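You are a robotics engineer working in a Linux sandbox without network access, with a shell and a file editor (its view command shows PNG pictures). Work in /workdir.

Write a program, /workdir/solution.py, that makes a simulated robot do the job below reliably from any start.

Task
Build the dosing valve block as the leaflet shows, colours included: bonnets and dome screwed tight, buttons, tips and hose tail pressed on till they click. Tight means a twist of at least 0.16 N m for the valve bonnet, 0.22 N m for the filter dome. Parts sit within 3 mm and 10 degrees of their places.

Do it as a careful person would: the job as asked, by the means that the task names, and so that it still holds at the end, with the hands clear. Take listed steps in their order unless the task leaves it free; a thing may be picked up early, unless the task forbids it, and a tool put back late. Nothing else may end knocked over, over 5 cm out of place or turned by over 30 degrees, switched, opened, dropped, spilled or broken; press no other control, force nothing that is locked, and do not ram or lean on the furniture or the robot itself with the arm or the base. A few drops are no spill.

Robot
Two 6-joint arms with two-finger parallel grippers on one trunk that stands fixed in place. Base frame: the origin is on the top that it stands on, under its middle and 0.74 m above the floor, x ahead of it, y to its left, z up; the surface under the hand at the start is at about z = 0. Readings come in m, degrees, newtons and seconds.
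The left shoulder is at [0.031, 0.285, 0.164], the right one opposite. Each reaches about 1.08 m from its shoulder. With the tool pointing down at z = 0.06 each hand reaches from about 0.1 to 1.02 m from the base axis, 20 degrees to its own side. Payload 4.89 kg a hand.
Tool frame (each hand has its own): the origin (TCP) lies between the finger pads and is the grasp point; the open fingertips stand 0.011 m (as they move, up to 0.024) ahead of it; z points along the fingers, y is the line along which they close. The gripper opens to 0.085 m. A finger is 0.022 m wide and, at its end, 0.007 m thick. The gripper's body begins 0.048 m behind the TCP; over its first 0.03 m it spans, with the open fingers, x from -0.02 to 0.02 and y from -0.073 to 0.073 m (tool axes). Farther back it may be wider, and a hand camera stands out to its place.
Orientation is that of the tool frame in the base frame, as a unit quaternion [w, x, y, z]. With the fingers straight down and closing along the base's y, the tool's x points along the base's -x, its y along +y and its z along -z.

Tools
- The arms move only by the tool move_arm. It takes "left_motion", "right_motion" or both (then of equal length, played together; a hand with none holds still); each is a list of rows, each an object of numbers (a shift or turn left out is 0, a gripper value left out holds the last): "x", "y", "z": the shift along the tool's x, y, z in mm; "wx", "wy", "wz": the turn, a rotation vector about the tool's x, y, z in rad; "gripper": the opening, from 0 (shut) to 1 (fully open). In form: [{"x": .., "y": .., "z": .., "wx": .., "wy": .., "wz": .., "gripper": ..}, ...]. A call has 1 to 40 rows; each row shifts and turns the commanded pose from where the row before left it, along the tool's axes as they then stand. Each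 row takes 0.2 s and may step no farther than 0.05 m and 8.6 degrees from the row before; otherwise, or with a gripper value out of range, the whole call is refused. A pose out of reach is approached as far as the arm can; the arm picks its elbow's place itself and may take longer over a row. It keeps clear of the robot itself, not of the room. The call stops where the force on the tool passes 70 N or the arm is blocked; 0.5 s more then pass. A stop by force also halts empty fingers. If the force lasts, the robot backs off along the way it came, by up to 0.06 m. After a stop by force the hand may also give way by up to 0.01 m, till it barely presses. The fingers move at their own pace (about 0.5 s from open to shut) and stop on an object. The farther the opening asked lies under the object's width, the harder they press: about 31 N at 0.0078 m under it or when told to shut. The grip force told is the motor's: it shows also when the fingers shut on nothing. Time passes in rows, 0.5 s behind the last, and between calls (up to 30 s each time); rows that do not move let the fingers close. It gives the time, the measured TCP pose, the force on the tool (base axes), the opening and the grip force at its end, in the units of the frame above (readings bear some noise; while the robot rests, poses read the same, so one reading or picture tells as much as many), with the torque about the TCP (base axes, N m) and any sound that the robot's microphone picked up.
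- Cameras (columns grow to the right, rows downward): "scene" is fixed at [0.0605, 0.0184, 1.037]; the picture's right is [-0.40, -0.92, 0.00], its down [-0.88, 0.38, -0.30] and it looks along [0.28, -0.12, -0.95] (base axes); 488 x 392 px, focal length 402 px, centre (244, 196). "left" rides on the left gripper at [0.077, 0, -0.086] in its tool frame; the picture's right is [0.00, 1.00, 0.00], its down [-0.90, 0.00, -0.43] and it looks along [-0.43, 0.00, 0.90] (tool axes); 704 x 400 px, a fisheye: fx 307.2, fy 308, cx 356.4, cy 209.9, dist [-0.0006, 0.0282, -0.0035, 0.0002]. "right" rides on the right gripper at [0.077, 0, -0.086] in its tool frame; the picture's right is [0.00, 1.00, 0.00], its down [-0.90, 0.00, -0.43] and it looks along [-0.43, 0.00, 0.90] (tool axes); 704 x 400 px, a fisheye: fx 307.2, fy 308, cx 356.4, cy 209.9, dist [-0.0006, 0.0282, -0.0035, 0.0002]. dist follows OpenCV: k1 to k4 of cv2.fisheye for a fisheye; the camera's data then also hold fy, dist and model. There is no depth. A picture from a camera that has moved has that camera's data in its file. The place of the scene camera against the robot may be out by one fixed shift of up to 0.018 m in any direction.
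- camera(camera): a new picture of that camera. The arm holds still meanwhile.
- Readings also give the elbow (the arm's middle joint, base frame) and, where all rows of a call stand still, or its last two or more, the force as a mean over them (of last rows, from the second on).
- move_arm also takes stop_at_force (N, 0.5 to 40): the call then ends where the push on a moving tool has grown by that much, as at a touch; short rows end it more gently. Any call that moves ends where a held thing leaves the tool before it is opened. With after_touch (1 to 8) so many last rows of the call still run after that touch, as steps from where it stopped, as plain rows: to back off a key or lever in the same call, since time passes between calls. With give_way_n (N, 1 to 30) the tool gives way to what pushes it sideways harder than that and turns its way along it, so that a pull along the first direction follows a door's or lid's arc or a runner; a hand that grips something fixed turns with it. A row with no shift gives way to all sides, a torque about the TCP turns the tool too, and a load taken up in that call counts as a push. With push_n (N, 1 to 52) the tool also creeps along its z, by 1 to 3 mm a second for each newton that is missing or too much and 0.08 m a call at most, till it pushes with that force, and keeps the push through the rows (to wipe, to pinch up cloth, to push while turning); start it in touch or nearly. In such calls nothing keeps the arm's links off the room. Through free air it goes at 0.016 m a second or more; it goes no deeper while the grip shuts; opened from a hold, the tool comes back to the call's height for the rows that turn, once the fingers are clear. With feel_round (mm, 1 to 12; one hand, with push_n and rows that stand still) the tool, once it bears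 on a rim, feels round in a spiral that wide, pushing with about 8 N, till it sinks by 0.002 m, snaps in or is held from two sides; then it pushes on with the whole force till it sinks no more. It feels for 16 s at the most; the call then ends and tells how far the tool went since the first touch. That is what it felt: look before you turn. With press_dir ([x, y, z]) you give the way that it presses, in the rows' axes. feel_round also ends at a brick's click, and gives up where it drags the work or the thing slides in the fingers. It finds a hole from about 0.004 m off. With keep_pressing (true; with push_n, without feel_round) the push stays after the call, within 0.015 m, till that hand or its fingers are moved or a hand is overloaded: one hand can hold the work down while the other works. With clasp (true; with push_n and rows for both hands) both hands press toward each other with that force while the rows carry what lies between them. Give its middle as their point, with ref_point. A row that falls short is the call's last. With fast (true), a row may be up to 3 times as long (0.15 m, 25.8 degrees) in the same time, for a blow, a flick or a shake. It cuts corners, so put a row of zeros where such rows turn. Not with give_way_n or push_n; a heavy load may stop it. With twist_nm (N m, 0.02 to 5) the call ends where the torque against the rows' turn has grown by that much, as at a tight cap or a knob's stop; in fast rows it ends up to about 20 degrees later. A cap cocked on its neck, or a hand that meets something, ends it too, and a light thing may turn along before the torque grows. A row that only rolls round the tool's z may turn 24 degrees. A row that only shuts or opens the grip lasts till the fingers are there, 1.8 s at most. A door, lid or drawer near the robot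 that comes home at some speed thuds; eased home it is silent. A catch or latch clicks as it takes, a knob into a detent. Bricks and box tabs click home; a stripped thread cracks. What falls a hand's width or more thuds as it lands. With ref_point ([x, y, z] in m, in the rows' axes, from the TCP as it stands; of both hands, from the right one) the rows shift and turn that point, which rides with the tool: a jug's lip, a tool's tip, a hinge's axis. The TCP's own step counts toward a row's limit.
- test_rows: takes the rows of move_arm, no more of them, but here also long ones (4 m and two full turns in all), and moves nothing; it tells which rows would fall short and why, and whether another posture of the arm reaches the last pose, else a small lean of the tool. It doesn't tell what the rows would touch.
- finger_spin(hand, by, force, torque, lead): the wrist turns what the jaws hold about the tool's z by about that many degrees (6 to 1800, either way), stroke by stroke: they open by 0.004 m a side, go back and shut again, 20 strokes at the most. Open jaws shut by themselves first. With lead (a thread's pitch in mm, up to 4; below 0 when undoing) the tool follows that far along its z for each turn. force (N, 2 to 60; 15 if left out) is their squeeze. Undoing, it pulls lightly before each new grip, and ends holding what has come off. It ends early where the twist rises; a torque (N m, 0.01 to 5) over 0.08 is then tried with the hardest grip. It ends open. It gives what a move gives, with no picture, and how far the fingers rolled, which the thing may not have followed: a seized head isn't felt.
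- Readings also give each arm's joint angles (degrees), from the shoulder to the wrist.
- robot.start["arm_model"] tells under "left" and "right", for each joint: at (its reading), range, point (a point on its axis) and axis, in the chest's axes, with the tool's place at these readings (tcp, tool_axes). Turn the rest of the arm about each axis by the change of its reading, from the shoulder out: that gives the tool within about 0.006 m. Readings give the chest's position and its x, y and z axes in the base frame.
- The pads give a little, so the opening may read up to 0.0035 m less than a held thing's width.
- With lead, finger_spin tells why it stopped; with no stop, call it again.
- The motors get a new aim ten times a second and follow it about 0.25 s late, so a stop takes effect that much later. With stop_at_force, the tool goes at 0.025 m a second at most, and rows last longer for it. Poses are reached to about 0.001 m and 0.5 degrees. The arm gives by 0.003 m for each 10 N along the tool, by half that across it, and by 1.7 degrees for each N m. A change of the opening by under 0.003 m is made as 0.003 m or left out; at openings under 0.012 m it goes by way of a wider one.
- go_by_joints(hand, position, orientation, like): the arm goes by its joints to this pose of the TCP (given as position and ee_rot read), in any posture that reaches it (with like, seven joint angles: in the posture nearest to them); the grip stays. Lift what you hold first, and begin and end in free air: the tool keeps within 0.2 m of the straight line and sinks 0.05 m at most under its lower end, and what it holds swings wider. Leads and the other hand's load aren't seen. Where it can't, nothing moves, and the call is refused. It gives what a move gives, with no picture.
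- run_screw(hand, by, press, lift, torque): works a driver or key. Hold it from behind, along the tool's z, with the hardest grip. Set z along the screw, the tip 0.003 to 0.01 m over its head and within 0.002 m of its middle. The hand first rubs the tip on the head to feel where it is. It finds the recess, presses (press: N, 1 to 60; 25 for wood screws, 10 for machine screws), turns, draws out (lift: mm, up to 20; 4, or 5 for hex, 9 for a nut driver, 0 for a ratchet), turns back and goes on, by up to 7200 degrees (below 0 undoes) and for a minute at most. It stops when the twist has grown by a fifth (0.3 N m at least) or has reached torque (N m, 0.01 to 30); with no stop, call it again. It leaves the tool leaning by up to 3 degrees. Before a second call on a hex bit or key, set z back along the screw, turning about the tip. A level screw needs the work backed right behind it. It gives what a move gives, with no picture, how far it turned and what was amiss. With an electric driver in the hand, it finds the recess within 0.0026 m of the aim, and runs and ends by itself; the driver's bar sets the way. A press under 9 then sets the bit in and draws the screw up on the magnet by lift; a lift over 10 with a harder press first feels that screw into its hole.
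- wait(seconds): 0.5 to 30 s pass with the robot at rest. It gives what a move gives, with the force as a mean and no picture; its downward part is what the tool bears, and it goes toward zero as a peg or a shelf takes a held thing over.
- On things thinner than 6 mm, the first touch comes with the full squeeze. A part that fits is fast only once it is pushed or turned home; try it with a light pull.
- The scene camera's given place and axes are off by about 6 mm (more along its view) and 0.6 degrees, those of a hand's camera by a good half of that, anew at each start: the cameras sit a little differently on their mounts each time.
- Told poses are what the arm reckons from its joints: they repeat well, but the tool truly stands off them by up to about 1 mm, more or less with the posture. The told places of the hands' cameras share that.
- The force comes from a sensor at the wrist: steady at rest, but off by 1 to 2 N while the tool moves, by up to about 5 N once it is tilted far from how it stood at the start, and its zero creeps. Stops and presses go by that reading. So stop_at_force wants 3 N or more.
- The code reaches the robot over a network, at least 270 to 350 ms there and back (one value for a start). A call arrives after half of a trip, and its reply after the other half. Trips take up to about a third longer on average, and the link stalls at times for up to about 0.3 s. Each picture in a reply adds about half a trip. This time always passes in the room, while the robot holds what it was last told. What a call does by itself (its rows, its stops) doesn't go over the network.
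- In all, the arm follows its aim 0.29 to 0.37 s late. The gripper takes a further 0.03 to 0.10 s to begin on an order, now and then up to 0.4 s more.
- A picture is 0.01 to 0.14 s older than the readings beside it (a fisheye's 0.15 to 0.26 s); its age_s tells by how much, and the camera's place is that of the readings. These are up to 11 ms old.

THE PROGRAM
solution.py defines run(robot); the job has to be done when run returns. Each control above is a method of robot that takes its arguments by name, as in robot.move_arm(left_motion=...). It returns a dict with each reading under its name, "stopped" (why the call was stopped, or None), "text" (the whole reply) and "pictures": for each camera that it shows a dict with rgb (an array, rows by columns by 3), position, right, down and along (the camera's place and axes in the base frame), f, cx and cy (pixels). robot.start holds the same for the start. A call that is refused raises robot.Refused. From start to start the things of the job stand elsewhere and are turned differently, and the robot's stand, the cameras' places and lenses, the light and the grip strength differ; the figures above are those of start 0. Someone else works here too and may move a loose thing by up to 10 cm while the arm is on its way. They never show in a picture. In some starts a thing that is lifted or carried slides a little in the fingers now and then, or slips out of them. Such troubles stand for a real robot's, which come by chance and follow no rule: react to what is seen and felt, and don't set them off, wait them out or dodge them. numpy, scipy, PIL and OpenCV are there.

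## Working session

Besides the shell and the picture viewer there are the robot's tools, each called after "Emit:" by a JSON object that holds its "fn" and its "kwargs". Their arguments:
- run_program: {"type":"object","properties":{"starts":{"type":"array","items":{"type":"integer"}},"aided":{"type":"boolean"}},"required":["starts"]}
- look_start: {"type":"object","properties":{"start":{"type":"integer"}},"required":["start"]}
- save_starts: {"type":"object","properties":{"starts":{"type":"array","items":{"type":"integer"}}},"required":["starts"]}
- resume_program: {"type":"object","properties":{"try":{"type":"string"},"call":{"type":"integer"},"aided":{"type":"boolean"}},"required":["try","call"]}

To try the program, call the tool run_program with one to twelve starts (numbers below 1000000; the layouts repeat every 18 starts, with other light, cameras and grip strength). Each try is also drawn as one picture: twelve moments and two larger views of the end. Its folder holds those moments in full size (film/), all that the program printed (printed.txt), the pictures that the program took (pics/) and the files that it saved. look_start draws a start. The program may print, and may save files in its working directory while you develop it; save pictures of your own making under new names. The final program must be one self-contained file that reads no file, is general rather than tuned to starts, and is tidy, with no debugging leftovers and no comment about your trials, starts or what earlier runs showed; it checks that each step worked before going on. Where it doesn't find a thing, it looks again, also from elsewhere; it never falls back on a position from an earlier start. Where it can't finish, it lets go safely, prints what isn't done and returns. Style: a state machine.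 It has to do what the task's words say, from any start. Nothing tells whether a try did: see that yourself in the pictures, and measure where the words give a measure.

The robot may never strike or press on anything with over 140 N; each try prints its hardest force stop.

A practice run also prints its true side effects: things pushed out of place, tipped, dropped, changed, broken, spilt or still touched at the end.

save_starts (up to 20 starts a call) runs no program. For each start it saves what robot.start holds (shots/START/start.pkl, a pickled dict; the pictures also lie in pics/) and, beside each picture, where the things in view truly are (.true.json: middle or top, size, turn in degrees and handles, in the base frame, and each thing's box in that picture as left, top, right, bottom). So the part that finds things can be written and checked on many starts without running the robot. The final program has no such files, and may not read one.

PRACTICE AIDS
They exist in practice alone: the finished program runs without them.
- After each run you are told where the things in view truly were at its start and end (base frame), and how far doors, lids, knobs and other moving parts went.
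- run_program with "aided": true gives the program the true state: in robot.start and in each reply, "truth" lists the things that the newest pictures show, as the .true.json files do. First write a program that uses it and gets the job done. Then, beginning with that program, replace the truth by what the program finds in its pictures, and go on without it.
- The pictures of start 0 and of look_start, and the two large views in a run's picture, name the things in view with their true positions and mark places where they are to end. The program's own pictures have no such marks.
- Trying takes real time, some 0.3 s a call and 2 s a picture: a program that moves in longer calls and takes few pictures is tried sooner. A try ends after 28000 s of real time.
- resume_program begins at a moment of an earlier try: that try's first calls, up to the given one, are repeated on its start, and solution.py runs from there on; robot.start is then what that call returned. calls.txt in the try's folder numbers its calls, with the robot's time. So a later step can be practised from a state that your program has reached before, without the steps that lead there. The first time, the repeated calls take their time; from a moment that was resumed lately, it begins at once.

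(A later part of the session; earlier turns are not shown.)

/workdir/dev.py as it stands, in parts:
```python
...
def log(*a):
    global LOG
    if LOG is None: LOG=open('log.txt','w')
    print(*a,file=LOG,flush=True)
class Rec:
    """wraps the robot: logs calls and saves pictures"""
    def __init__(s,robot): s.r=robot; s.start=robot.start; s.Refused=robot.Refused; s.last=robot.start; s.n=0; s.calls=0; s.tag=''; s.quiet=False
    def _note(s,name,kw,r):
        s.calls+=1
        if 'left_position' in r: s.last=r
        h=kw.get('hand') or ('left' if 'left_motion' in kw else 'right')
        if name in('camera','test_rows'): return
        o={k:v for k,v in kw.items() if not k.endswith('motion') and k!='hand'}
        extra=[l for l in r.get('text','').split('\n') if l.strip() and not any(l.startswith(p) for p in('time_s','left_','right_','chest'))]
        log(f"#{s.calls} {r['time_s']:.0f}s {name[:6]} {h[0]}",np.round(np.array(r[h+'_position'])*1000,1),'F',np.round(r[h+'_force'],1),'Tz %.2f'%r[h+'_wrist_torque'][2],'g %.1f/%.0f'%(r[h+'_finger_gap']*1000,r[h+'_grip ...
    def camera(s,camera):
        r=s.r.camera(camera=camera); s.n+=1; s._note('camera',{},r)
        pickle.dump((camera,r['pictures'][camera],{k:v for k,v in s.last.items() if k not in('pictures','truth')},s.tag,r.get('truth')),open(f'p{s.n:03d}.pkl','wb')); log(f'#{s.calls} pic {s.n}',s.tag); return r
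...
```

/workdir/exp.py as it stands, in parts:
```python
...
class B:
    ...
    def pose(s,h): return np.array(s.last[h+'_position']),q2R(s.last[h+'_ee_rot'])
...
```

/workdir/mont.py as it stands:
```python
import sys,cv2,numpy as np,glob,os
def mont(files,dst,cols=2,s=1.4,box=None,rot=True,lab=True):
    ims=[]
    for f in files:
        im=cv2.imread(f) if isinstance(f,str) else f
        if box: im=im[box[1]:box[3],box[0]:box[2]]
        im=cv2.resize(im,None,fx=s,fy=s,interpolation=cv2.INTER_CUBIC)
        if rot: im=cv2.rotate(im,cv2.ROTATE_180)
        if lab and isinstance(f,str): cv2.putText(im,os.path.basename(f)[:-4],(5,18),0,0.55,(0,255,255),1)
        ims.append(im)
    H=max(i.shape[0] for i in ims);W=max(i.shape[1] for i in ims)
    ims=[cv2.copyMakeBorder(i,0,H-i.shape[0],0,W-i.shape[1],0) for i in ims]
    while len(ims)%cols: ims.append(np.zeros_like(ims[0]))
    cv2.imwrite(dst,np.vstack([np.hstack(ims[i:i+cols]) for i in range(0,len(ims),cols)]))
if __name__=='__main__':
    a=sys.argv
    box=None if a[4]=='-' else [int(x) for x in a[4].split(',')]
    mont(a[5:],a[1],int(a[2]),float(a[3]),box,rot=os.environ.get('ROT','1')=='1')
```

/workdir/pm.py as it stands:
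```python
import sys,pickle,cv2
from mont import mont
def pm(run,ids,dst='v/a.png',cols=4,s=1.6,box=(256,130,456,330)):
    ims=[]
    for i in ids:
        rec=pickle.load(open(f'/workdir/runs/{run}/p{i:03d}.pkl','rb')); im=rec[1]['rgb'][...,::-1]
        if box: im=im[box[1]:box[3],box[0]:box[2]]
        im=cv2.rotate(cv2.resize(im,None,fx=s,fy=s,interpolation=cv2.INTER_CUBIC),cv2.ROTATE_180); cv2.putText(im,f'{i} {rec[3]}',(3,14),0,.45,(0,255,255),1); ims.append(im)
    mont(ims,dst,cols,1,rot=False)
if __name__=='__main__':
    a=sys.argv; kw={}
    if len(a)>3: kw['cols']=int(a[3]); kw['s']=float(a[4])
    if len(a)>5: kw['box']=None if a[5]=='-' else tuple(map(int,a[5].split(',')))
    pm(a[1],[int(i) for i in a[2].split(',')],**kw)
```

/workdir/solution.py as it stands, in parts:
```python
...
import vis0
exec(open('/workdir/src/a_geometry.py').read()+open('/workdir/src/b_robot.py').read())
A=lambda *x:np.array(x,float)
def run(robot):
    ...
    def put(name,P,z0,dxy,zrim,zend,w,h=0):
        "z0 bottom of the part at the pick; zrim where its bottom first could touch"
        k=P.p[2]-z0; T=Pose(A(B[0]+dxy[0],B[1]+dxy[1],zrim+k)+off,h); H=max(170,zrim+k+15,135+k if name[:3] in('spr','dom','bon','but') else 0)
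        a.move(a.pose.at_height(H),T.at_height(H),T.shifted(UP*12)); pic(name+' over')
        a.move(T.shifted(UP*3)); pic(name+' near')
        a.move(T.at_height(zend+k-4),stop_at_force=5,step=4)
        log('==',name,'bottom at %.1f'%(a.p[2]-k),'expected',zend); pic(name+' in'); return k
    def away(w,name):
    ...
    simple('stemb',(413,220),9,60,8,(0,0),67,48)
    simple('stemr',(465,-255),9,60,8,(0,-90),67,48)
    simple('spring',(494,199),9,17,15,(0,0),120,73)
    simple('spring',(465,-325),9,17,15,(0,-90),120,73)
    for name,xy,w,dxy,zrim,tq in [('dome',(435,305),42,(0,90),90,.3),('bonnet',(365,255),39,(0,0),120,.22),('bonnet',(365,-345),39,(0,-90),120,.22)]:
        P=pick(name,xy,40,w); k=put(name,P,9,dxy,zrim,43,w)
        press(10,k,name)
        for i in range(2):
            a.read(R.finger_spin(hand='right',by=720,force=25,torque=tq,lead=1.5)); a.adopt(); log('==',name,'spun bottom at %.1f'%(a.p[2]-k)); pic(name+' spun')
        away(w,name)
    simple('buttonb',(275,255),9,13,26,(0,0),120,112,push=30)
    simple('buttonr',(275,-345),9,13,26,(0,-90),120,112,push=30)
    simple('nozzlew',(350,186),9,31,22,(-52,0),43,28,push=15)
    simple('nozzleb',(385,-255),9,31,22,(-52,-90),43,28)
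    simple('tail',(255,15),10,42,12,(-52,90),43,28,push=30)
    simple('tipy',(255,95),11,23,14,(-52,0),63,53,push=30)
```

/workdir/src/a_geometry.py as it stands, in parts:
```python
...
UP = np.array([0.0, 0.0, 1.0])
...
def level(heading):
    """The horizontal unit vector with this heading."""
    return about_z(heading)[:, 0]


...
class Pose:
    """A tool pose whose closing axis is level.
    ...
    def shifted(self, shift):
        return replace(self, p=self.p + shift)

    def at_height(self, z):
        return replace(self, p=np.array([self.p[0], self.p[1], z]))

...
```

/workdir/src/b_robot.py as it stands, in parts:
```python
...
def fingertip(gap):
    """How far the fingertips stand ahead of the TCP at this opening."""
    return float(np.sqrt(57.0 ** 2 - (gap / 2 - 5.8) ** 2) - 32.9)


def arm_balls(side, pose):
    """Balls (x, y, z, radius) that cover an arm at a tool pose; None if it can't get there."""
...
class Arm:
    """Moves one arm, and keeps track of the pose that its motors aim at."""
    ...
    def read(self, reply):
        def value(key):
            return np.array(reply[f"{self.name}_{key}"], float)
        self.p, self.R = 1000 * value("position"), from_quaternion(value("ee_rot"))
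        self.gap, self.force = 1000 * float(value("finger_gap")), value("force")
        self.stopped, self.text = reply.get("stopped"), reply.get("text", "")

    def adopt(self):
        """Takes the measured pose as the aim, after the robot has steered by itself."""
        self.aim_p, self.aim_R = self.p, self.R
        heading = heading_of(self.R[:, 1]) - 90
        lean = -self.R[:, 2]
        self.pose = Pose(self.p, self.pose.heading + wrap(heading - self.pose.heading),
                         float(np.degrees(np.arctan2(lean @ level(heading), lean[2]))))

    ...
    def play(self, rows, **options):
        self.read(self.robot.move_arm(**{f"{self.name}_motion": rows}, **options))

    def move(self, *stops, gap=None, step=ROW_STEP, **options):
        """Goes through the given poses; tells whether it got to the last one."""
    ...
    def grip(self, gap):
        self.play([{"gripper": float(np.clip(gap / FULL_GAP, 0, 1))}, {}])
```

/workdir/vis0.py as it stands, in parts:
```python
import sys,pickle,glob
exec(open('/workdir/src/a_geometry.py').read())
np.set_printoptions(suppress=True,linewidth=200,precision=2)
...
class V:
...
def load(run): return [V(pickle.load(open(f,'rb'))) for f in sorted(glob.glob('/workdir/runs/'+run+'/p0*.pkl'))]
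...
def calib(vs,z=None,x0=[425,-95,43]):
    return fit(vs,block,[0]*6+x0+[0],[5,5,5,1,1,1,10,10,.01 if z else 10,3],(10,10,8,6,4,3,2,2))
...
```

```bash
cd /workdir; python - <<'EOF'
import re
s=open('dev.py').read()
s=s.replace("""        log(f"#{s.calls} {r['time_s']:.0f}s""","""        extra=[l for l in extra if 'joints allow' not in l and not l.startswith('stopped')]; st=(r['stopped'] or '').replace('the force on the tool changed by as much as was asked','TOUCH').split('; the commanded')[0]
        log(f"#{s.calls} {time.time()-s.t0:.0f}/{r['time_s']:.0f}s""").replace("r['stopped'] or '',' | '","st,' | '").replace("s.quiet=False","s.t0=time.time()")
open('dev.py','w').write(s)
EOF
cat > e6.py <<'EOF'
import sys; sys.path.insert(0,'/workdir')
from dev import *
import vis0
exec(open('/workdir/src/a_geometry.py').read()+open('/workdir/src/b_robot.py').read())
A=lambda *x:np.array(x,float)
def run(robot):
    k=int(os.getcwd().split('start')[-1]); TR={}
    for t in json.load(open(f'/workdir/shots/{k%18}/pics/000_scene.true.json'))['things']+json.load(open(f'/workdir/shots/{k%18}/pics/000_right.true.json'))['things']+json.load(open(f'/workdir/shots/{k%18}/pics/000_left.true.json'))['things']: TR.setdefault(t['name'],[]).append(t)
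    B=A(*TR['bowl gasket'][0]['centre'])*1000+[170,70,0]; B=np.round(B/5)*5; B[2]=43
    R=Rec(robot); arms={h:Arm(R,h) for h in('right','left')}; S=B-[425,-95,43]
    def park(a): a.move(a.pose.at_height(max(250,a.pose.p[2])),Pose(A(480,a.side*500,360),a.side*25))
    def pic(a,tag): R.tag=tag; R.camera(a.name)
    park(arms['left']); offs={}
    for h,a in arms.items():
        a.grip(0); s=a.side
        for x,y,z,t in[(450,330,210,-12),(380,330,200,10),(290,330,190,28),(290,110,190,28),(380,110,200,10),(450,110,210,-12)]:
            a.move(Pose(A(x,s*y,z),0,t)); pic(a,'survey')
        n0=R.n
        for d,hh,t in [((35,0,87),0,-20),((-10,0,77),0,0),((-65,0,67),0,25),((-95,0,67),0,50),((-35,35,67),-80,45),((-35,-35,67),80,45)]:
            a.move(Pose(B+d,hh,t),gap=85); pic(a,'cal')
        vs=[vis0.V(pickle.load(open(f,'rb'))) for f in sorted(glob.glob('p0*.pkl'))[n0:]]
        x=vis0.calib(vs,x0=list(B)); log(x); offs[h]=(x[6:9]-B)*[1,1,0]
        for t in [t for n in TR for t in TR[n] if t['tilt']>20]:
            c=A(*t['centre'])*1000
            if (c[1]>0)!=(s>0) or t.get('done'): continue
            for n in TR:
                for u in TR[n]:
                    if u['centre']==t['centre']: u['done']=1
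            for hh in(0,90,180):
                hh=hh if h=='right' else -hh
                P=Pose(A(*c[:2],105)+20*level(hh),hh,20)
                if arm_balls(s,P) is None or P.p[0]>B[0]+110: continue
                a.move(a.pose.at_height(160),P.at_height(160),P); pic(a,'close '+t['name'])
        park(a)
    def use(h):
        nonlocal a
        if a.name!=h: park(a)
        a=arms[h]
    def pick(name,xy,ztip,w,gap=None,h=0):
        P=Pose(A(*xy,ztip+fingertip(w))+offs[a.name]+S,h)
        a.move(a.pose.at_height(max(170,a.pose.p[2])),P.at_height(170),P.shifted(UP*50),gap=min(85,w+16)); pic(a,name+' hover')
        a.move(P,step=20); a.grip(0 if gap is None else gap); pic(a,name+' gripped'); a.move(P.shifted(UP*50),step=20); pic(a,name+' lifted')
        return P
    def put(name,P,z0,dxy,zrim,zend,w,h=0):
        k=P.p[2]-z0; T=Pose(A(B[0]+dxy[0],B[1]+dxy[1],zrim+k)+offs[a.name],h); H=max(170,zrim+k+15,125+k)
        a.move(a.pose.at_height(H),T.at_height(H),T.shifted(UP*6)); pic(a,name+' over')
        a.move(T.at_height(zend+k-4),stop_at_force=5,step=4)
        log('==',name,'bottom at %.1f'%(a.p[2]-k),'expected',zend); pic(a,name+' in'); return k
    def away(w,name):
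        a.grip(min(85,w+14)); a.move(a.pose.shifted(UP*50),step=25); pic(a,name+' done')
    def press(n,k,name,**kw):
        a.play([{}]*8,push_n=n,**kw); a.adopt(); log('==',name,'pressed',n,'bottom at %.1f'%(a.p[2]-k))
    def simple(name,xy,z0,ztip,w,dxy,zrim,zend,gap=None,push=0):
        P=pick(name,xy,ztip,w,gap); k=put(name,P,z0,dxy,zrim,zend,w)
        if a.p[2]-k>zrim-1.5 and zend<zrim-3 and not push: press(10,k,name,feel_round=3)
        if push: press(push,k,name); pic(a,name+' pressed')
        away(w,name)
    if k==1:
        use('right'); simple('gasket',(255,-165),16,15,43,(0,90),61,43,gap=38)
        use('left'); name='dome'; P=pick(name,(435,255),40,42); kk=put(name,P,9,(0,90),61,43,42)
        for i in range(2):
            a.read(R.finger_spin(hand=a.name,by=1500,force=25,torque=.3,lead=1.5)); a.adopt(); log('==',name,'spun bottom at %.1f'%(a.p[2]-kk)); pic(a,name+' spun')
    if k==17:
        use('left'); simple('seat',(305,115),9,17,22,(0,-90),59,53,gap=19)
        use('right'); simple('stem',(465,-305),9,60,8,(0,-90),67,43)
        simple('button',(275,-395),9,13,26,(0,-90),115,103,push=30)
    if k==2:
        use('right'); simple('nozzle',(385,-305),9,31,22,(-52,-90),43,26)
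        use('left'); simple('tip',(255,45),11,23,14,(-52,-90),61,50,push=30)
    if k==3:
        use('right'); P=Pose(A(255,-165,15+fingertip(43))+offs[a.name]+S); a.move(P.at_height(170),P,gap=55)
        for g in(43,40,37,34,31,28,55): a.grip(g); pic(a,'gasket %d'%g)
EOF
cp e6.py solution.py
```

```text
(no output)
```

Emit:
{"fn": "run_program", "kwargs": {"starts": [1,17,2,3,0,4,5,6,7,9,11,15], "aided": true}}

```text
start 1: the program ran to its end; ended at 256 s after 90 calls; force stops 0; side effects: none; picture: runs/006_start1/film.png
truly, at the start (base frame, m): valve seat middle [0.305, 0.165, 0.016], turned -90.0 degrees; blue valve stem middle [0.413, 0.22, 0.045], turned -86.0 degrees; valve spring middle [0.494, 0.199, 0.019], turned 16.0 degrees; white nozzle middle [0.35, 0.186, 0.027], turned -46.0 degrees; valve seat middle [0.216, -0.06, 0.016], turned -148.0 degrees; red valve stem middle [0.465, -0.255, 0.045], turned -90.0 degrees; valve spring middle [0.465, -0.325, 0.019], turned -90.0 degrees; black nozzle middle [0.385, -0.255, 0.027], turned -90.0 degrees; inlet filter middle [0.323, -0.298, 0.03], turned 126.0 degrees; bowl gasket middle [0.255, -0.115, 0.019], turned -90.0 degrees; valve bonnet middle [0.365, 0.255, 0.035], turned -90.0 degrees; blue valve button middle [0.275, 0.255, 0.017], turned -90.0 degrees; yellow metering tip middle [0.255, 0.095, 0.026], turned -90.0 degrees; valve bonnet middle [0.365, -0.345, 0.035], turned -90.0 degrees; red valve button middle [0.275, -0.345, 0.017], turned -90.0 degrees; purple metering tip middle [0.218, -0.16, 0.016], turned 176.0 degrees
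truly, at the end (base frame, m): valve seat middle [0.305, 0.165, 0.016], turned -90.0 degrees; blue valve stem middle [0.413, 0.22, 0.045], turned -86.0 degrees; valve spring middle [0.494, 0.199, 0.019], turned 16.0 degrees; white nozzle middle [0.35, 0.186, 0.027], turned -46.0 degrees; valve seat middle [0.216, -0.06, 0.016], turned -148.0 degrees; red valve stem middle [0.465, -0.255, 0.045], turned -90.0 degrees; valve spring middle [0.465, -0.325, 0.019], turned -90.0 degrees; black nozzle middle [0.385, -0.255, 0.027], turned -90.0 degrees; inlet filter middle [0.323, -0.298, 0.03], turned 126.0 degrees; bowl gasket middle [0.256, -0.117, 0.019], turned -90.0 degrees; valve bonnet middle [0.365, 0.255, 0.035], turned -90.0 degrees; blue valve button middle [0.275, 0.255, 0.017], turned -90.0 degrees; yellow metering tip middle [0.255, 0.095, 0.026], turned -90.0 degrees; valve bonnet middle [0.365, -0.345, 0.035], turned -90.0 degrees; red valve button middle [0.275, -0.345, 0.017], turned -90.0 degrees; purple metering tip middle [0.218, -0.159, 0.016], turned 87.0 degrees
n 933 med 0.23 inl 0.96
n 934 med 0.13 inl 0.99

start 17: the program ran to its end; ended at 178 s after 102 calls; force stops 0; side effects: none; picture: runs/006_start17/film.png
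truly, at the start (base frame, m): valve seat middle [0.305, 0.215, 0.016], turned -90.0 degrees; blue valve stem middle [0.537, 0.293, 0.036], turned 33.0 degrees; valve spring middle [0.476, 0.251, 0.019], turned -38.0 degrees; white nozzle middle [0.375, 0.252, 0.027], turned -34.0 degrees; valve seat middle [0.166, -0.121, 0.007], turned -41.0 degrees; red valve stem middle [0.465, -0.205, 0.045], turned -90.0 degrees; valve spring middle [0.465, -0.275, 0.019], turned -90.0 degrees; black nozzle middle [0.385, -0.205, 0.027], turned -90.0 degrees; inlet filter middle [0.317, -0.069, 0.03], turned -98.0 degrees; bowl gasket middle [0.255, -0.065, 0.019], turned -90.0 degrees; valve bonnet middle [0.365, 0.305, 0.035], turned -90.0 degrees; blue valve button middle [0.275, 0.305, 0.017], turned -90.0 degrees; yellow metering tip middle [0.255, 0.145, 0.026], turned -90.0 degrees; valve bonnet middle [0.365, -0.295, 0.035], turned -90.0 degrees; red valve button middle [0.275, -0.295, 0.017], turned -90.0 degrees; purple metering tip middle [0.24, -0.254, 0.016], turned 15.0 degrees
truly, at the end (base frame, m): valve seat middle [0.425, -0.085, 0.06], turned -90.0 degrees; blue valve stem middle [0.537, 0.293, 0.036], turned 33.0 degrees; valve spring middle [0.476, 0.251, 0.019], turned -37.0 degrees; white nozzle middle [0.375, 0.252, 0.027], turned -34.0 degrees; valve seat middle [0.166, -0.121, 0.007], turned -41.0 degrees; red valve stem middle [0.425, -0.085, 0.079], turned -90.0 degrees; valve spring middle [0.465, -0.275, 0.019], turned -90.0 degrees; black nozzle middle [0.385, -0.205, 0.027], turned -90.0 degrees; inlet filter middle [0.317, -0.069, 0.03], turned -98.0 degrees; bowl gasket middle [0.255, -0.065, 0.019], turned -90.0 degrees; valve bonnet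 middle [0.365, 0.305, 0.035], turned -90.0 degrees; blue valve button middle [0.275, 0.305, 0.017], turned -90.0 degrees; yellow metering tip middle [0.255, 0.145, 0.026], turned -90.0 degrees; valve bonnet middle [0.365, -0.295, 0.035], turned -90.0 degrees; red valve button middle [0.425, -0.085, 0.114], turned -90.0 degrees; purple metering tip middle [0.24, -0.253, 0.016], turned 104.0 degrees
n 927 med 0.13 inl 1.00
n 943 med 0.24 inl 0.98

start 2: the program ran to its end; ended at 157 s after 89 calls; force stops 0; side effects: none; picture: runs/006_start2/film.png
truly, at the start (base frame, m): valve seat middle [0.305, 0.115, 0.016], turned -90.0 degrees; blue valve stem middle [0.46, 0.17, 0.045], turned -134.0 degrees; valve spring middle [0.538, 0.14, 0.01], turned -32.0 degrees; white nozzle middle [0.392, 0.171, 0.027], turned 62.0 degrees; valve seat middle [0.288, -0.099, 0.016], turned 6.0 degrees; red valve stem middle [0.465, -0.305, 0.045], turned -90.0 degrees; valve spring middle [0.465, -0.375, 0.019], turned -90.0 degrees; black nozzle middle [0.385, -0.305, 0.027], turned -90.0 degrees; inlet filter middle [0.134, -0.162, 0.021], turned 63.0 degrees; bowl gasket middle [0.255, -0.165, 0.019], turned -90.0 degrees; valve bonnet middle [0.598, 0.165, 0.02], turned 146.0 degrees; blue valve button middle [0.275, 0.205, 0.017], turned -90.0 degrees; yellow metering tip middle [0.255, 0.045, 0.026], turned -90.0 degrees; valve bonnet middle [0.365, -0.395, 0.035], turned -90.0 degrees; red valve button middle [0.275, -0.395, 0.017], turned -90.0 degrees; purple metering tip middle [0.334, -0.341, 0.016], turned 3.0 degrees
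truly, at the end (base frame, m): valve seat middle [0.305, 0.115, 0.016], turned -90.0 degrees; blue valve stem middle [0.46, 0.17, 0.045], turned -134.0 degrees; valve spring middle [0.538, 0.14, 0.01], turned -32.0 degrees; white nozzle middle [0.392, 0.171, 0.027], turned 62.0 degrees; valve seat middle [0.288, -0.099, 0.016], turned 6.0 degrees; red valve stem middle [0.465, -0.305, 0.045], turned -90.0 degrees; valve spring middle [0.465, -0.375, 0.019], turned -90.0 degrees; black nozzle middle [0.373, -0.185, 0.044], turned -90.0 degrees; inlet filter middle [0.134, -0.162, 0.021], turned 63.0 degrees; bowl gasket middle [0.255, -0.165, 0.019], turned -90.0 degrees; valve bonnet middle [0.598, 0.165, 0.02], turned 146.0 degrees; yellow metering tip middle [0.372, -0.186, 0.066], turned -90.0 degrees; valve bonnet middle [0.365, -0.395, 0.035], turned -90.0 degrees; red valve button middle [0.275, -0.395, 0.017], turned -90.0 degrees; purple metering tip middle [0.334, -0.341, 0.016], turned 3.0 degrees; filter dome middle [0.435, 0.255, 0.037], turned -90.0 degrees
n 924 med 0.19 inl 0.99
n 941 med 0.13 inl 1.00

start 3: the program ran to its end; ended at 146 s after 81 calls; force stops 0; side effects: none; picture: runs/006_start3/film.png
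truly, at the start (base frame, m): valve seat middle [0.305, 0.115, 0.016], turned -90.0 degrees; blue valve stem middle [0.493, -0.114, 0.045], turned -111.0 degrees; valve spring middle [0.429, 0.11, 0.019], turned -20.0 degrees; white nozzle middle [0.385, 0.115, 0.027], turned -90.0 degrees; valve seat middle [0.207, -0.18, 0.016], turned -14.0 degrees; red valve stem middle [0.465, -0.305, 0.045], turned -90.0 degrees; valve spring middle [0.465, -0.375, 0.019], turned -90.0 degrees; black nozzle middle [0.385, -0.305, 0.027], turned -90.0 degrees; inlet filter middle [0.219, -0.273, 0.03], turned 98.0 degrees; bowl gasket middle [0.255, -0.165, 0.019], turned -90.0 degrees; valve bonnet middle [0.398, 0.166, 0.029], turned -66.0 degrees; blue valve button middle [0.275, 0.205, 0.017], turned -90.0 degrees; yellow metering tip middle [0.255, 0.045, 0.026], turned -90.0 degrees; valve bonnet middle [0.365, -0.395, 0.035], turned -90.0 degrees; red valve button middle [0.275, -0.395, 0.017], turned -90.0 degrees; purple metering tip middle [0.206, -0.124, 0.016], turned 177.0 degrees
truly, at the end (base frame, m): valve seat middle [0.305, 0.115, 0.016], turned -90.0 degrees; blue valve stem middle [0.493, -0.114, 0.045], turned -111.0 degrees; valve spring middle [0.429, 0.11, 0.019], turned -20.0 degrees; white nozzle middle [0.385, 0.115, 0.027], turned -90.0 degrees; valve seat middle [0.207, -0.18, 0.016], turned -14.0 degrees; red valve stem middle [0.465, -0.305, 0.045], turned -90.0 degrees; valve spring middle [0.465, -0.375, 0.019], turned -90.0 degrees; black nozzle middle [0.385, -0.305, 0.027], turned -90.0 degrees; inlet filter middle [0.219, -0.273, 0.03], turned 98.0 degrees; bowl gasket middle [0.255, -0.153, 0.012], turned -87.0 degrees; valve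 bonnet middle [0.422, 0.174, 0.029], turned 20.0 degrees; blue valve button middle [0.275, 0.205, 0.017], turned -90.0 degrees; yellow metering tip middle [0.255, 0.045, 0.026], turned -90.0 degrees; valve bonnet middle [0.365, -0.395, 0.035], turned -90.0 degrees; red valve button middle [0.275, -0.395, 0.017], turned -90.0 degrees; purple metering tip middle [0.206, -0.125, 0.016], turned -94.0 degrees
n 960 med 0.23 inl 0.97
n 946 med 0.18 inl 0.99

start 0: the program ran to its end; ended at 121 s after 63 calls; force stops 0; side effects: none; picture: runs/006_start0/film.png
truly, at the start (base frame, m): valve seat middle [0.305, 0.115, 0.016], turned -90.0 degrees; blue valve stem middle [0.431, 0.095, 0.045], turned -94.0 degrees; valve spring middle [0.494, -0.081, 0.019], turned 122.0 degrees; white nozzle middle [0.4, 0.136, 0.027], turned 38.0 degrees; valve seat middle [0.146, -0.242, 0.007], turned 100.0 degrees; red valve stem middle [0.465, -0.305, 0.045], turned -90.0 degrees; valve spring middle [0.465, -0.375, 0.019], turned -90.0 degrees; black nozzle middle [0.385, -0.305, 0.027], turned -90.0 degrees; inlet filter middle [0.175, -0.181, 0.021], turned -30.0 degrees; bowl gasket middle [0.255, -0.165, 0.019], turned -90.0 degrees; valve bonnet middle [0.358, 0.195, 0.029], turned 26.0 degrees; blue valve button middle [0.275, 0.205, 0.017], turned -90.0 degrees; yellow metering tip middle [0.255, 0.045, 0.026], turned -90.0 degrees; valve bonnet middle [0.365, -0.395, 0.035], turned -90.0 degrees; red valve button middle [0.275, -0.395, 0.017], turned -90.0 degrees; purple metering tip middle [0.291, -0.231, 0.016], turned 75.0 degrees
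truly, at the end (base frame, m): valve seat middle [0.305, 0.115, 0.016], turned -90.0 degrees; blue valve stem middle [0.431, 0.095, 0.045], turned -94.0 degrees; valve spring middle [0.494, -0.081, 0.019], turned 122.0 degrees; white nozzle middle [0.4, 0.136, 0.027], turned 38.0 degrees; valve seat middle [0.146, -0.242, 0.007], turned 100.0 degrees; red valve stem middle [0.465, -0.305, 0.045], turned -90.0 degrees; valve spring middle [0.465, -0.375, 0.019], turned -90.0 degrees; black nozzle middle [0.385, -0.305, 0.027], turned -90.0 degrees; inlet filter middle [0.175, -0.181, 0.021], turned -30.0 degrees; bowl gasket middle [0.255, -0.165, 0.019], turned -90.0 degrees; valve bonnet middle [0.358, 0.195, 0.029], turned 26.0 degrees; blue valve button middle [0.275, 0.205, 0.017], turned -90.0 degrees; yellow metering tip middle [0.255, 0.045, 0.026], turned -90.0 degrees; valve bonnet middle [0.365, -0.395, 0.035], turned -90.0 degrees; red valve button middle [0.275, -0.395, 0.017], turned -90.0 degrees; purple metering tip middle [0.291, -0.231, 0.016], turned 75.0 degrees
n 928 med 0.15 inl 0.99
n 956 med 0.24 inl 0.97

start 4: the program ran to its end; ended at 106 s after 57 calls; force stops 0; side effects: none; picture: runs/006_start4/film.png
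truly, at the start (base frame, m): valve seat middle [0.305, 0.215, 0.016], turned -90.0 degrees; blue valve stem middle [0.355, 0.226, 0.045], turned 158.0 degrees; valve spring middle [0.463, 0.27, 0.019], turned -105.0 degrees; white nozzle middle [0.426, 0.229, 0.027], turned 38.0 degrees; valve seat middle [0.135, -0.209, 0.007], turned 128.0 degrees; red valve stem middle [0.465, -0.205, 0.045], turned -90.0 degrees; valve spring middle [0.465, -0.275, 0.019], turned -90.0 degrees; black nozzle middle [0.385, -0.205, 0.027], turned -90.0 degrees; inlet filter middle [0.168, -0.042, 0.021], turned 160.0 degrees; bowl gasket middle [0.255, -0.065, 0.019], turned -90.0 degrees; valve bonnet middle [0.553, 0.309, 0.02], turned 13.0 degrees; blue valve button middle [0.275, 0.305, 0.017], turned -90.0 degrees; yellow metering tip middle [0.255, 0.145, 0.026], turned -90.0 degrees; valve bonnet middle [0.365, -0.295, 0.035], turned -90.0 degrees; red valve button middle [0.275, -0.295, 0.017], turned -90.0 degrees; purple metering tip middle [0.223, -0.208, 0.016], turned -118.0 degrees
truly, at the end (base frame, m): valve seat middle [0.305, 0.215, 0.016], turned -90.0 degrees; blue valve stem middle [0.355, 0.226, 0.045], turned 158.0 degrees; valve spring middle [0.463, 0.27, 0.019], turned -105.0 degrees; white nozzle middle [0.426, 0.229, 0.027], turned 38.0 degrees; valve seat middle [0.135, -0.209, 0.007], turned 128.0 degrees; red valve stem middle [0.465, -0.205, 0.045], turned -90.0 degrees; valve spring middle [0.465, -0.275, 0.019], turned -90.0 degrees; black nozzle middle [0.385, -0.205, 0.027], turned -90.0 degrees; inlet filter middle [0.168, -0.042, 0.021], turned 160.0 degrees; bowl gasket middle [0.255, -0.065, 0.019], turned -90.0 degrees; valve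 bonnet middle [0.553, 0.309, 0.02], turned 13.0 degrees; blue valve button middle [0.275, 0.305, 0.017], turned -90.0 degrees; yellow metering tip middle [0.255, 0.145, 0.026], turned -90.0 degrees; valve bonnet middle [0.365, -0.295, 0.035], turned -90.0 degrees; red valve button middle [0.275, -0.295, 0.017], turned -90.0 degrees; purple metering tip middle [0.223, -0.208, 0.016], turned -118.0 degrees
n 947 med 0.18 inl 0.99
n 928 med 0.15 inl 0.99

start 5: the program ran to its end; ended at 123 s after 62 calls; force stops 0; side effects: none; picture: runs/006_start5/film.png
truly, at the start (base frame, m): valve seat middle [0.305, 0.115, 0.016], turned -90.0 degrees; blue valve stem middle [0.491, -0.075, 0.045], turned 40.0 degrees; valve spring middle [0.497, 0.083, 0.019], turned -153.0 degrees; white nozzle middle [0.419, 0.206, 0.027], turned 165.0 degrees; valve seat middle [0.196, -0.22, 0.016], turned 63.0 degrees; red valve stem middle [0.465, -0.305, 0.045], turned -90.0 degrees; valve spring middle [0.465, -0.375, 0.019], turned -90.0 degrees; black nozzle middle [0.385, -0.305, 0.027], turned -90.0 degrees; inlet filter middle [0.321, -0.235, 0.03], turned -167.0 degrees; bowl gasket middle [0.255, -0.165, 0.019], turned -90.0 degrees; valve bonnet middle [0.553, 0.174, 0.02], turned -123.0 degrees; blue valve button middle [0.275, 0.205, 0.017], turned -90.0 degrees; yellow metering tip middle [0.255, 0.045, 0.026], turned -90.0 degrees; valve bonnet middle [0.365, -0.395, 0.035], turned -90.0 degrees; red valve button middle [0.275, -0.395, 0.017], turned -90.0 degrees; purple metering tip middle [0.179, -0.138, 0.007], turned 138.0 degrees
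truly, at the end (base frame, m): valve seat middle [0.305, 0.115, 0.016], turned -90.0 degrees; blue valve stem middle [0.491, -0.075, 0.045], turned 40.0 degrees; valve spring middle [0.497, 0.083, 0.019], turned -153.0 degrees; white nozzle middle [0.419, 0.206, 0.027], turned 165.0 degrees; valve seat middle [0.196, -0.22, 0.016], turned 63.0 degrees; red valve stem middle [0.465, -0.305, 0.045], turned -90.0 degrees; valve spring middle [0.465, -0.375, 0.019], turned -90.0 degrees; black nozzle middle [0.385, -0.305, 0.027], turned -90.0 degrees; inlet filter middle [0.321, -0.235, 0.03], turned -167.0 degrees; bowl gasket middle [0.255, -0.165, 0.019], turned -90.0 degrees; valve bonnet middle [0.553, 0.174, 0.02], turned -123.0 degrees; blue valve button middle [0.275, 0.205, 0.017], turned -90.0 degrees; yellow metering tip middle [0.255, 0.045, 0.026], turned -90.0 degrees; valve bonnet middle [0.365, -0.395, 0.035], turned -90.0 degrees; red valve button middle [0.275, -0.395, 0.017], turned -90.0 degrees; purple metering tip middle [0.179, -0.138, 0.007], turned 138.0 degrees
n 948 med 0.14 inl 1.00
n 953 med 0.19 inl 0.99

start 6: the program ran to its end; ended at 138 s after 67 calls; force stops 0; side effects: none; picture: runs/006_start6/film.png
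truly, at the start (base frame, m): valve seat middle [0.305, 0.115, 0.016], turned -90.0 degrees; blue valve stem middle [0.425, 0.205, 0.045], turned -175.0 degrees; valve spring middle [0.355, 0.148, 0.019], turned 92.0 degrees; white nozzle middle [0.487, 0.145, 0.027], turned -90.0 degrees; valve seat middle [0.188, -0.317, 0.012], turned -170.0 degrees; red valve stem middle [0.465, -0.305, 0.045], turned -90.0 degrees; valve spring middle [0.465, -0.375, 0.019], turned -90.0 degrees; black nozzle middle [0.385, -0.305, 0.027], turned -90.0 degrees; inlet filter middle [0.319, -0.264, 0.03], turned -73.0 degrees; bowl gasket middle [0.255, -0.165, 0.019], turned -90.0 degrees; valve bonnet middle [0.442, 0.097, 0.029], turned -51.0 degrees; blue valve button middle [0.275, 0.205, 0.017], turned -90.0 degrees; yellow metering tip middle [0.255, 0.045, 0.026], turned -90.0 degrees; valve bonnet middle [0.365, -0.395, 0.035], turned -90.0 degrees; red valve button middle [0.275, -0.395, 0.017], turned -90.0 degrees; purple metering tip middle [0.169, -0.264, 0.007], turned 21.0 degrees
truly, at the end (base frame, m): valve seat middle [0.305, 0.115, 0.016], turned -90.0 degrees; blue valve stem middle [0.425, 0.205, 0.045], turned -175.0 degrees; valve spring middle [0.355, 0.148, 0.019], turned 92.0 degrees; white nozzle middle [0.487, 0.145, 0.027], turned -90.0 degrees; valve seat middle [0.188, -0.317, 0.012], turned -170.0 degrees; red valve stem middle [0.465, -0.305, 0.045], turned -90.0 degrees; valve spring middle [0.465, -0.375, 0.019], turned -90.0 degrees; black nozzle middle [0.385, -0.305, 0.027], turned -90.0 degrees; inlet filter middle [0.319, -0.264, 0.03], turned -73.0 degrees; bowl gasket middle [0.255, -0.165, 0.019], turned -90.0 degrees; valve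 bonnet middle [0.442, 0.097, 0.029], turned -51.0 degrees; blue valve button middle [0.275, 0.205, 0.017], turned -90.0 degrees; yellow metering tip middle [0.255, 0.045, 0.026], turned -90.0 degrees; valve bonnet middle [0.365, -0.395, 0.035], turned -90.0 degrees; red valve button middle [0.275, -0.395, 0.017], turned -90.0 degrees; purple metering tip middle [0.169, -0.264, 0.007], turned 21.0 degrees
n 921 med 0.17 inl 1.00
n 904 med 0.29 inl 0.92

start 7: the program ran to its end; ended at 108 s after 56 calls; force stops 0; side effects: none; picture: runs/006_start7/film.png
truly, at the start (base frame, m): blue valve stem middle [0.444, -0.094, 0.045], turned -158.0 degrees; valve spring middle [0.427, 0.132, 0.019], turned -105.0 degrees; white nozzle middle [0.311, 0.147, 0.027], turned 21.0 degrees; valve seat middle [0.276, -0.277, 0.016], turned -179.0 degrees; red valve stem middle [0.415, -0.305, 0.045], turned -90.0 degrees; valve spring middle [0.415, -0.375, 0.019], turned -90.0 degrees; black nozzle middle [0.335, -0.305, 0.027], turned -90.0 degrees; inlet filter middle [0.151, -0.163, 0.03], turned 172.0 degrees; bowl gasket middle [0.205, -0.165, 0.019], turned -90.0 degrees; valve bonnet middle [0.498, 0.149, 0.019], turned -64.0 degrees; blue valve button middle [0.225, 0.205, 0.017], turned -90.0 degrees; valve bonnet middle [0.315, -0.395, 0.035], turned -90.0 degrees; filter dome middle [0.385, 0.255, 0.037], turned -90.0 degrees; leaflet middle [0.573, -0.088, 0.133], turned -89.0 degrees; table football ball middle [0.335, 0.355, 0.022], turned 90.0 degrees
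truly, at the end (base frame, m): blue valve stem middle [0.444, -0.094, 0.045], turned -158.0 degrees; valve spring middle [0.427, 0.132, 0.019], turned -105.0 degrees; white nozzle middle [0.311, 0.147, 0.027], turned 21.0 degrees; valve seat middle [0.276, -0.277, 0.016], turned -179.0 degrees; red valve stem middle [0.415, -0.305, 0.045], turned -90.0 degrees; valve spring middle [0.415, -0.375, 0.019], turned -90.0 degrees; black nozzle middle [0.335, -0.305, 0.027], turned -90.0 degrees; inlet filter middle [0.151, -0.163, 0.03], turned 172.0 degrees; bowl gasket middle [0.205, -0.165, 0.019], turned -90.0 degrees; valve bonnet middle [0.498, 0.149, 0.019], turned -64.0 degrees; blue valve button middle [0.225, 0.205, 0.017], turned -90.0 degrees; valve bonnet middle [0.315, -0.395, 0.035], turned -90.0 degrees; red valve button middle [0.225, -0.395, 0.017], turned -90.0 degrees; purple metering tip middle [0.131, -0.119, 0.007], turned -158.0 degrees; filter dome middle [0.385, 0.255, 0.037], turned -90.0 degrees; hose tail middle [0.205, -0.035, 0.032], turned -90.0 degrees
n 944 med 0.25 inl 0.97
n 920 med 0.16 inl 0.99

start 9: the program ran to its end; ended at 140 s after 66 calls; force stops 0; side effects: none; picture: runs/006_start9/film.png
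truly, at the start (base frame, m): valve seat middle [0.305, 0.115, 0.016], turned -90.0 degrees; blue valve stem middle [0.497, -0.194, 0.045], turned -14.0 degrees; valve spring middle [0.422, 0.093, 0.019], turned 51.0 degrees; white nozzle middle [0.547, 0.18, 0.011], turned -72.0 degrees; valve seat middle [0.213, -0.098, 0.016], turned -53.0 degrees; red valve stem middle [0.465, -0.305, 0.045], turned -90.0 degrees; valve spring middle [0.465, -0.375, 0.019], turned -90.0 degrees; black nozzle middle [0.385, -0.305, 0.027], turned -90.0 degrees; inlet filter middle [0.243, -0.3, 0.03], turned -85.0 degrees; bowl gasket middle [0.255, -0.165, 0.019], turned -90.0 degrees; valve bonnet middle [0.406, 0.156, 0.029], turned -69.0 degrees; blue valve button middle [0.275, 0.205, 0.017], turned -90.0 degrees; yellow metering tip middle [0.255, 0.045, 0.026], turned -90.0 degrees; valve bonnet middle [0.365, -0.395, 0.035], turned -90.0 degrees; red valve button middle [0.275, -0.395, 0.017], turned -90.0 degrees; purple metering tip middle [0.161, -0.209, 0.007], turned -137.0 degrees
truly, at the end (base frame, m): valve seat middle [0.305, 0.115, 0.016], turned -90.0 degrees; blue valve stem middle [0.497, -0.194, 0.045], turned -14.0 degrees; valve spring middle [0.422, 0.093, 0.019], turned 51.0 degrees; white nozzle middle [0.547, 0.18, 0.011], turned -72.0 degrees; valve seat middle [0.213, -0.098, 0.016], turned -53.0 degrees; red valve stem middle [0.465, -0.305, 0.045], turned -90.0 degrees; valve spring middle [0.465, -0.375, 0.019], turned -90.0 degrees; black nozzle middle [0.385, -0.305, 0.027], turned -90.0 degrees; inlet filter middle [0.243, -0.3, 0.03], turned -85.0 degrees; bowl gasket middle [0.255, -0.165, 0.019], turned -90.0 degrees; valve bonnet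 middle [0.406, 0.156, 0.029], turned -69.0 degrees; blue valve button middle [0.275, 0.205, 0.017], turned -90.0 degrees; yellow metering tip middle [0.255, 0.045, 0.026], turned -90.0 degrees; valve bonnet middle [0.365, -0.395, 0.035], turned -90.0 degrees; red valve button middle [0.275, -0.395, 0.017], turned -90.0 degrees; purple metering tip middle [0.161, -0.209, 0.007], turned -137.0 degrees
n 941 med 0.15 inl 1.00
n 945 med 0.13 inl 1.00

start 11: the program ran to its end; ended at 147 s after 69 calls; force stops 0; side effects: none; picture: runs/006_start11/film.png
truly, at the start (base frame, m): valve seat middle [0.305, 0.115, 0.016], turned -90.0 degrees; blue valve stem middle [0.415, 0.084, 0.045], turned -55.0 degrees; valve spring middle [0.489, 0.135, 0.019], turned 37.0 degrees; white nozzle middle [0.542, 0.199, 0.018], turned -31.0 degrees; valve seat middle [0.276, -0.342, 0.016], turned -36.0 degrees; red valve stem middle [0.465, -0.305, 0.045], turned -90.0 degrees; valve spring middle [0.465, -0.375, 0.019], turned -90.0 degrees; black nozzle middle [0.385, -0.305, 0.027], turned -90.0 degrees; inlet filter middle [0.173, -0.166, 0.01], turned 91.0 degrees; bowl gasket middle [0.255, -0.165, 0.019], turned -90.0 degrees; valve bonnet middle [0.381, 0.147, 0.029], turned 1.0 degrees; blue valve button middle [0.275, 0.205, 0.017], turned -90.0 degrees; yellow metering tip middle [0.255, 0.045, 0.026], turned -90.0 degrees; valve bonnet middle [0.365, -0.395, 0.035], turned -90.0 degrees; red valve button middle [0.275, -0.395, 0.017], turned -90.0 degrees; purple metering tip middle [0.185, -0.22, 0.008], turned 166.0 degrees
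truly, at the end (base frame, m): valve seat middle [0.305, 0.115, 0.016], turned -90.0 degrees; blue valve stem middle [0.415, 0.084, 0.045], turned -55.0 degrees; valve spring middle [0.489, 0.135, 0.019], turned 37.0 degrees; white nozzle middle [0.542, 0.199, 0.018], turned -31.0 degrees; valve seat middle [0.276, -0.342, 0.016], turned -36.0 degrees; red valve stem middle [0.465, -0.305, 0.045], turned -90.0 degrees; valve spring middle [0.465, -0.375, 0.019], turned -90.0 degrees; black nozzle middle [0.385, -0.305, 0.027], turned -90.0 degrees; inlet filter middle [0.173, -0.166, 0.01], turned 91.0 degrees; bowl gasket middle [0.255, -0.165, 0.019], turned -90.0 degrees; valve bonnet middle [0.381, 0.147, 0.029], turned 1.0 degrees; blue valve button middle [0.275, 0.205, 0.017], turned -90.0 degrees; yellow metering tip middle [0.255, 0.045, 0.026], turned -90.0 degrees; valve bonnet middle [0.365, -0.395, 0.035], turned -90.0 degrees; red valve button middle [0.275, -0.395, 0.017], turned -90.0 degrees; purple metering tip middle [0.185, -0.22, 0.008], turned 166.0 degrees
n 944 med 0.17 inl 1.00
n 925 med 0.16 inl 1.00

start 15: the program ran to its end; ended at 123 s after 63 calls; force stops 0; side effects: none; picture: runs/006_start15/film.png
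truly, at the start (base frame, m): valve seat middle [0.305, 0.115, 0.016], turned -90.0 degrees; blue valve stem middle [0.537, 0.16, 0.036], turned -4.0 degrees; valve spring middle [0.45, 0.109, 0.019], turned 56.0 degrees; white nozzle middle [0.49, 0.185, 0.027], turned 27.0 degrees; valve seat middle [0.08, -0.264, 0.007], turned 151.0 degrees; red valve stem middle [0.465, -0.305, 0.045], turned -90.0 degrees; valve spring middle [0.465, -0.375, 0.019], turned -90.0 degrees; black nozzle middle [0.385, -0.305, 0.027], turned -90.0 degrees; inlet filter middle [0.203, -0.092, 0.03], turned -127.0 degrees; bowl gasket middle [0.255, -0.165, 0.019], turned -90.0 degrees; valve bonnet middle [0.394, 0.153, 0.029], turned 48.0 degrees; blue valve button middle [0.275, 0.205, 0.017], turned -90.0 degrees; yellow metering tip middle [0.255, 0.045, 0.026], turned -90.0 degrees; valve bonnet middle [0.365, -0.395, 0.035], turned -90.0 degrees; red valve button middle [0.275, -0.395, 0.017], turned -90.0 degrees; purple metering tip middle [0.297, -0.334, 0.016], turned -38.0 degrees
truly, at the end (base frame, m): valve seat middle [0.305, 0.115, 0.016], turned -90.0 degrees; blue valve stem middle [0.537, 0.16, 0.036], turned -4.0 degrees; valve spring middle [0.45, 0.109, 0.019], turned 56.0 degrees; white nozzle middle [0.49, 0.185, 0.027], turned 27.0 degrees; valve seat middle [0.08, -0.264, 0.007], turned 151.0 degrees; red valve stem middle [0.465, -0.305, 0.045], turned -90.0 degrees; valve spring middle [0.465, -0.375, 0.019], turned -90.0 degrees; black nozzle middle [0.385, -0.305, 0.027], turned -90.0 degrees; inlet filter middle [0.203, -0.092, 0.03], turned -127.0 degrees; bowl gasket middle [0.255, -0.165, 0.019], turned -90.0 degrees; valve bonnet middle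 [0.394, 0.153, 0.029], turned 48.0 degrees; blue valve button middle [0.275, 0.205, 0.017], turned -90.0 degrees; valve bonnet middle [0.365, -0.395, 0.035], turned -90.0 degrees; red valve button middle [0.275, -0.395, 0.017], turned -90.0 degrees; purple metering tip middle [0.297, -0.334, 0.016], turned -38.0 degrees; filter dome middle [0.435, 0.255, 0.037], turned -90.0 degrees
n 934 med 0.18 inl 0.99
n 963 med 0.18 inl 0.99
```

```bash
cd /workdir/runs; for k in 1 17 2 3 0 4 5 6 7 9 11 15; do echo -n "$k: $(ls -l --time-style=+%H:%M:%S 006_start$k/p001.pkl | awk '{print $6}') $(grep -v pic 006_start$k/log.txt | grep '^#' | tail -1 | cut -d' ' -f2); "; done; echo; sed -n '/gasket hover/,$p' 006_start1/log.txt | cut -c1-250 | grep -v 'over\|done' ; sed -n '/seat hover/,$p' 006_start17/log.txt | grep -E 'gripped|==|push|TOUCH' -B0| cut -c1-200;  sed -n '/nozzle hover/,$p' 006_start2/log.txt | grep -E 'gripped|==|push|TOUCH' | cut -c1-200; tail -15 006_start3/log.txt | cut -c1-120
```

```text
1: 10:44:32 497/255s; 17: 10:42:54 386/177s; 2: 10:42:58 347/156s; 3: 10:44:25 316/146s; 0: 10:44:22 239/121s; 4: 10:42:57 228/106s; 5: 10:43:39 258/122s; 6: 10:43:44 278/138s; 7: 10:42:55 229/108s; 9: 10:43:34 274/140s; 11: 10:43:38 295/147s; 15: 10:44:26 247/123s; 
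#63 252/124s move_a r [ 254.7 -115.2   37.3] F [ 0.8  0.1 -0.4] Tz 0.02 g 59.2/0   
#64 256/126s move_a r [ 254.8 -115.2   37.5] F [0.8 0.4 0. ] Tz 0.02 g 38.4/1   
#65 pic 29 gasket gripped
#66 265/128s move_a r [ 255.5 -114.8   87.1] F [ 0.2  0.2 -0.8] Tz 0.00 g 38.1/0   
#67 pic 30 gasket lifted
#68 271/133s move_a r [425.2  44.9  87.3] F [ 0.3 -0.1 -0.1] Tz -0.01 g 38.1/0   
#70 277/136s move_a r [425.2  45.3  65.2] F [1.  0.  0.9] Tz -0.01 g 38.1/0 {'stop_at_force': 5} stopped in row 8 (right hand): TOUCH 
== gasket bottom at 44.3 expected 43
#71 pic 32 gasket in
#72 285/139s move_a r [425.2  45.3  65.1] F [ 0.9  0.  -0.1] Tz -0.01 g 57.3/0   
#73 286/140s move_a r [424.8  45.5 114.9] F [ 0.7 -0.1 -0.3] Tz -0.02 g 57.3/0   
#75 294/146s move_a r [ 481.1 -499.6  361.2] F [ 0.3  0.6 -0.7] Tz 0.00 g 57.3/0   
#76 298/150s move_a l [435.1 304.6 112.4] F [ 0.4 -0.1  0.3] Tz 0.00 g 57.9/0   
#78 303/153s move_a l [434.6 304.7  62. ] F [0.3 0.5 0.5] Tz -0.01 g 57.9/0   
#79 306/154s move_a l [434.5 304.7  62.3] F [-0.2  0.1  0.7] Tz -0.02 g 38.7/34   
#80 pic 35 dome gripped
#81 315/157s move_a l [434.8 304.8 112.5] F [ 0.  -0.1 -0.5] Tz -0.01 g 38.7/35   
#82 pic 36 dome lifted
#83 321/162s move_a l [424.2  45.  120.8] F [0.4 0.1 0.1] Tz 0.01 g 38.7/34   
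#85 326/164s move_a l [424.9  44.8 105.7] F [0.2 0.1 1.2] Tz -0.01 g 38.7/34 {'stop_at_force': 5} stopped in row 6 (left hand): TOUCH 
== dome bottom at 52.7 expected 43
#86 pic 38 dome in
#87 459/233s finger l [424.6  45.2 101.5] F [ 0.  -0.4  0.1] Tz 0.00 g 57.9/0 {'by': 1500, 'force': 25, 'torque': 0.3, 'lead': 1.5}  fingers rolled: 1080.0 | strokes: 7
== dome spun bottom at 48.5
#88 pic 39 dome spun
#89 497/255s finger l [424.1  45.3 101.5] F [-0.3  0.2  0.1] Tz -0.01 g 57.6/0 {'by': 1500, 'force': 25, 'torque': 0.3, 'lead': 1.5} the twist at the wrist rose to the torque asked for fingers rolled: 0.0 | strokes: 2
== dome spun bottom at 48.5
#90 pic 40 dome spun
#62 pic 28 seat gripped
--
#67 261/120s move_a l [425.4 -85.1  84.4] F [ 0.1 -0.1  0.3] Tz 0.00 g 21.6/5 {'stop_at_force': 5} stopped in row 5 (left hand): TOUCH 
== seat bottom at 52.5 expected 53
--
#77 pic 34 stem gripped
--
#82 322/147s move_a r [425.8 -84.9 118.9] F [-0.7 -1.5  0.6] Tz 0.01 g 8.0/30 {'stop_at_force': 5} stopped in row 10 (right hand): TOUCH 
== stem bottom at 43.8 expected 43
--
#91 pic 40 button gripped
--
#96 364/170s move_a r [425.6 -83.9 133.2] F [-0.6  0.4  0. ] Tz 0.00 g 26.0/29 {'stop_at_force': 5} stopped in row 7 (right hand): TOUCH heard: snap
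== button bottom at 105.6 expected 103
--
#98 375/173s move_a r [427.  -83.9 123. ] F [-1.6 -3.3 22. ] Tz -0.01 g 25.7/29 {'push_n': 30}  
== button pressed 30 bottom at 95.4
#63 pic 28 nozzle gripped
#68 265/121s move_a r [ 373.2 -185.3   71.9] F [-0.1 -0.5  1.4] Tz 0.01 g 22.0/35 {'stop_at_force': 5} stopped in row 8 (right hand): TOUCH 
== nozzle bottom at 26.0 expected 26
#78 pic 34 tip gripped
#83 324/148s move_a l [ 372.8 -184.9   87.1] F [ 0.4 -0.2  1. ] Tz -0.01 g 14.1/36 {'stop_at_force': 5} stopped in row 7 (left hand): TOUCH 
== tip bottom at 51.0 expected 50
#85 335/152s move_a l [ 373.2 -185.1   84.7] F [-2.   4.1 28.7] Tz -0.01 g 14.1/36 {'push_n': 30}  
== tip pressed 30 bottom at 48.6
#67 259/133s move_a r [ 254.5 -164.8   37.5] F [ 0.9 -0.3  0.6] Tz 0.02 g 55.3/0   
#68 261/134s move_a r [ 254.6 -164.9   37.6] F [ 0.9 -0.3  0.2] Tz 0.02 g 43.0/0   
#69 pic 31 gasket 43
#70 266/136s move_a r [ 254.6 -164.9   37.6] F [ 0.8 -0.2  0.6] Tz 0.03 g 40.9/1   
#71 pic 32 gasket 40
#72 274/138s move_a r [ 254.6 -164.9   37.6] F [1.  0.2 1.2] Tz 0.01 g 36.7/2   
#73 pic 33 gasket 37
#74 281/140s move_a r [ 254.6 -165.    38.6] F [-0.4 -1.6  5.2] Tz -0.02 g 34.3/2   
#75 pic 34 gasket 34
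#76 295/142s move_a r [ 254.9 -164.9   39.2] F [0.7 0.4 1.3] Tz -0.01 g 30.8/0  stopped in row 2 (right hand): the held 
#77 pic 35 gasket 31
#78 308/144s move_a r [ 254.8 -164.8   39.4] F [0.3 0.7 1.3] Tz 0.00 g 28.0/0   
#79 pic 36 gasket 28
#80 316/146s move_a r [ 254.8 -164.8   39.4] F [0.6 0.7 0. ] Tz -0.01 g 54.9/0   
#81 pic 37 gasket 55
```

```bash
cd /workdir; python - <<'EOF'
from pm import *
import cv2,numpy as np
B=(266,150,446,330)
pm('006_start3',[31,33,34,35,37],'v/m0.png',5,1.4,B)
pm('006_start1',[29,30,36,37,40],'v/m1.png',5,1.4,B)
pm('006_start17',[35,41,42,43,45],'v/m2.png',5,1.4,B)
pm('006_start2',[29,35,36,37,39],'v/m3.png',5,1.4,B)
cv2.imwrite('v/a.png',np.vstack([cv2.imread(f'v/m{i}.png') for i in range(4)]))
EOF
```

```text
(no output)
```

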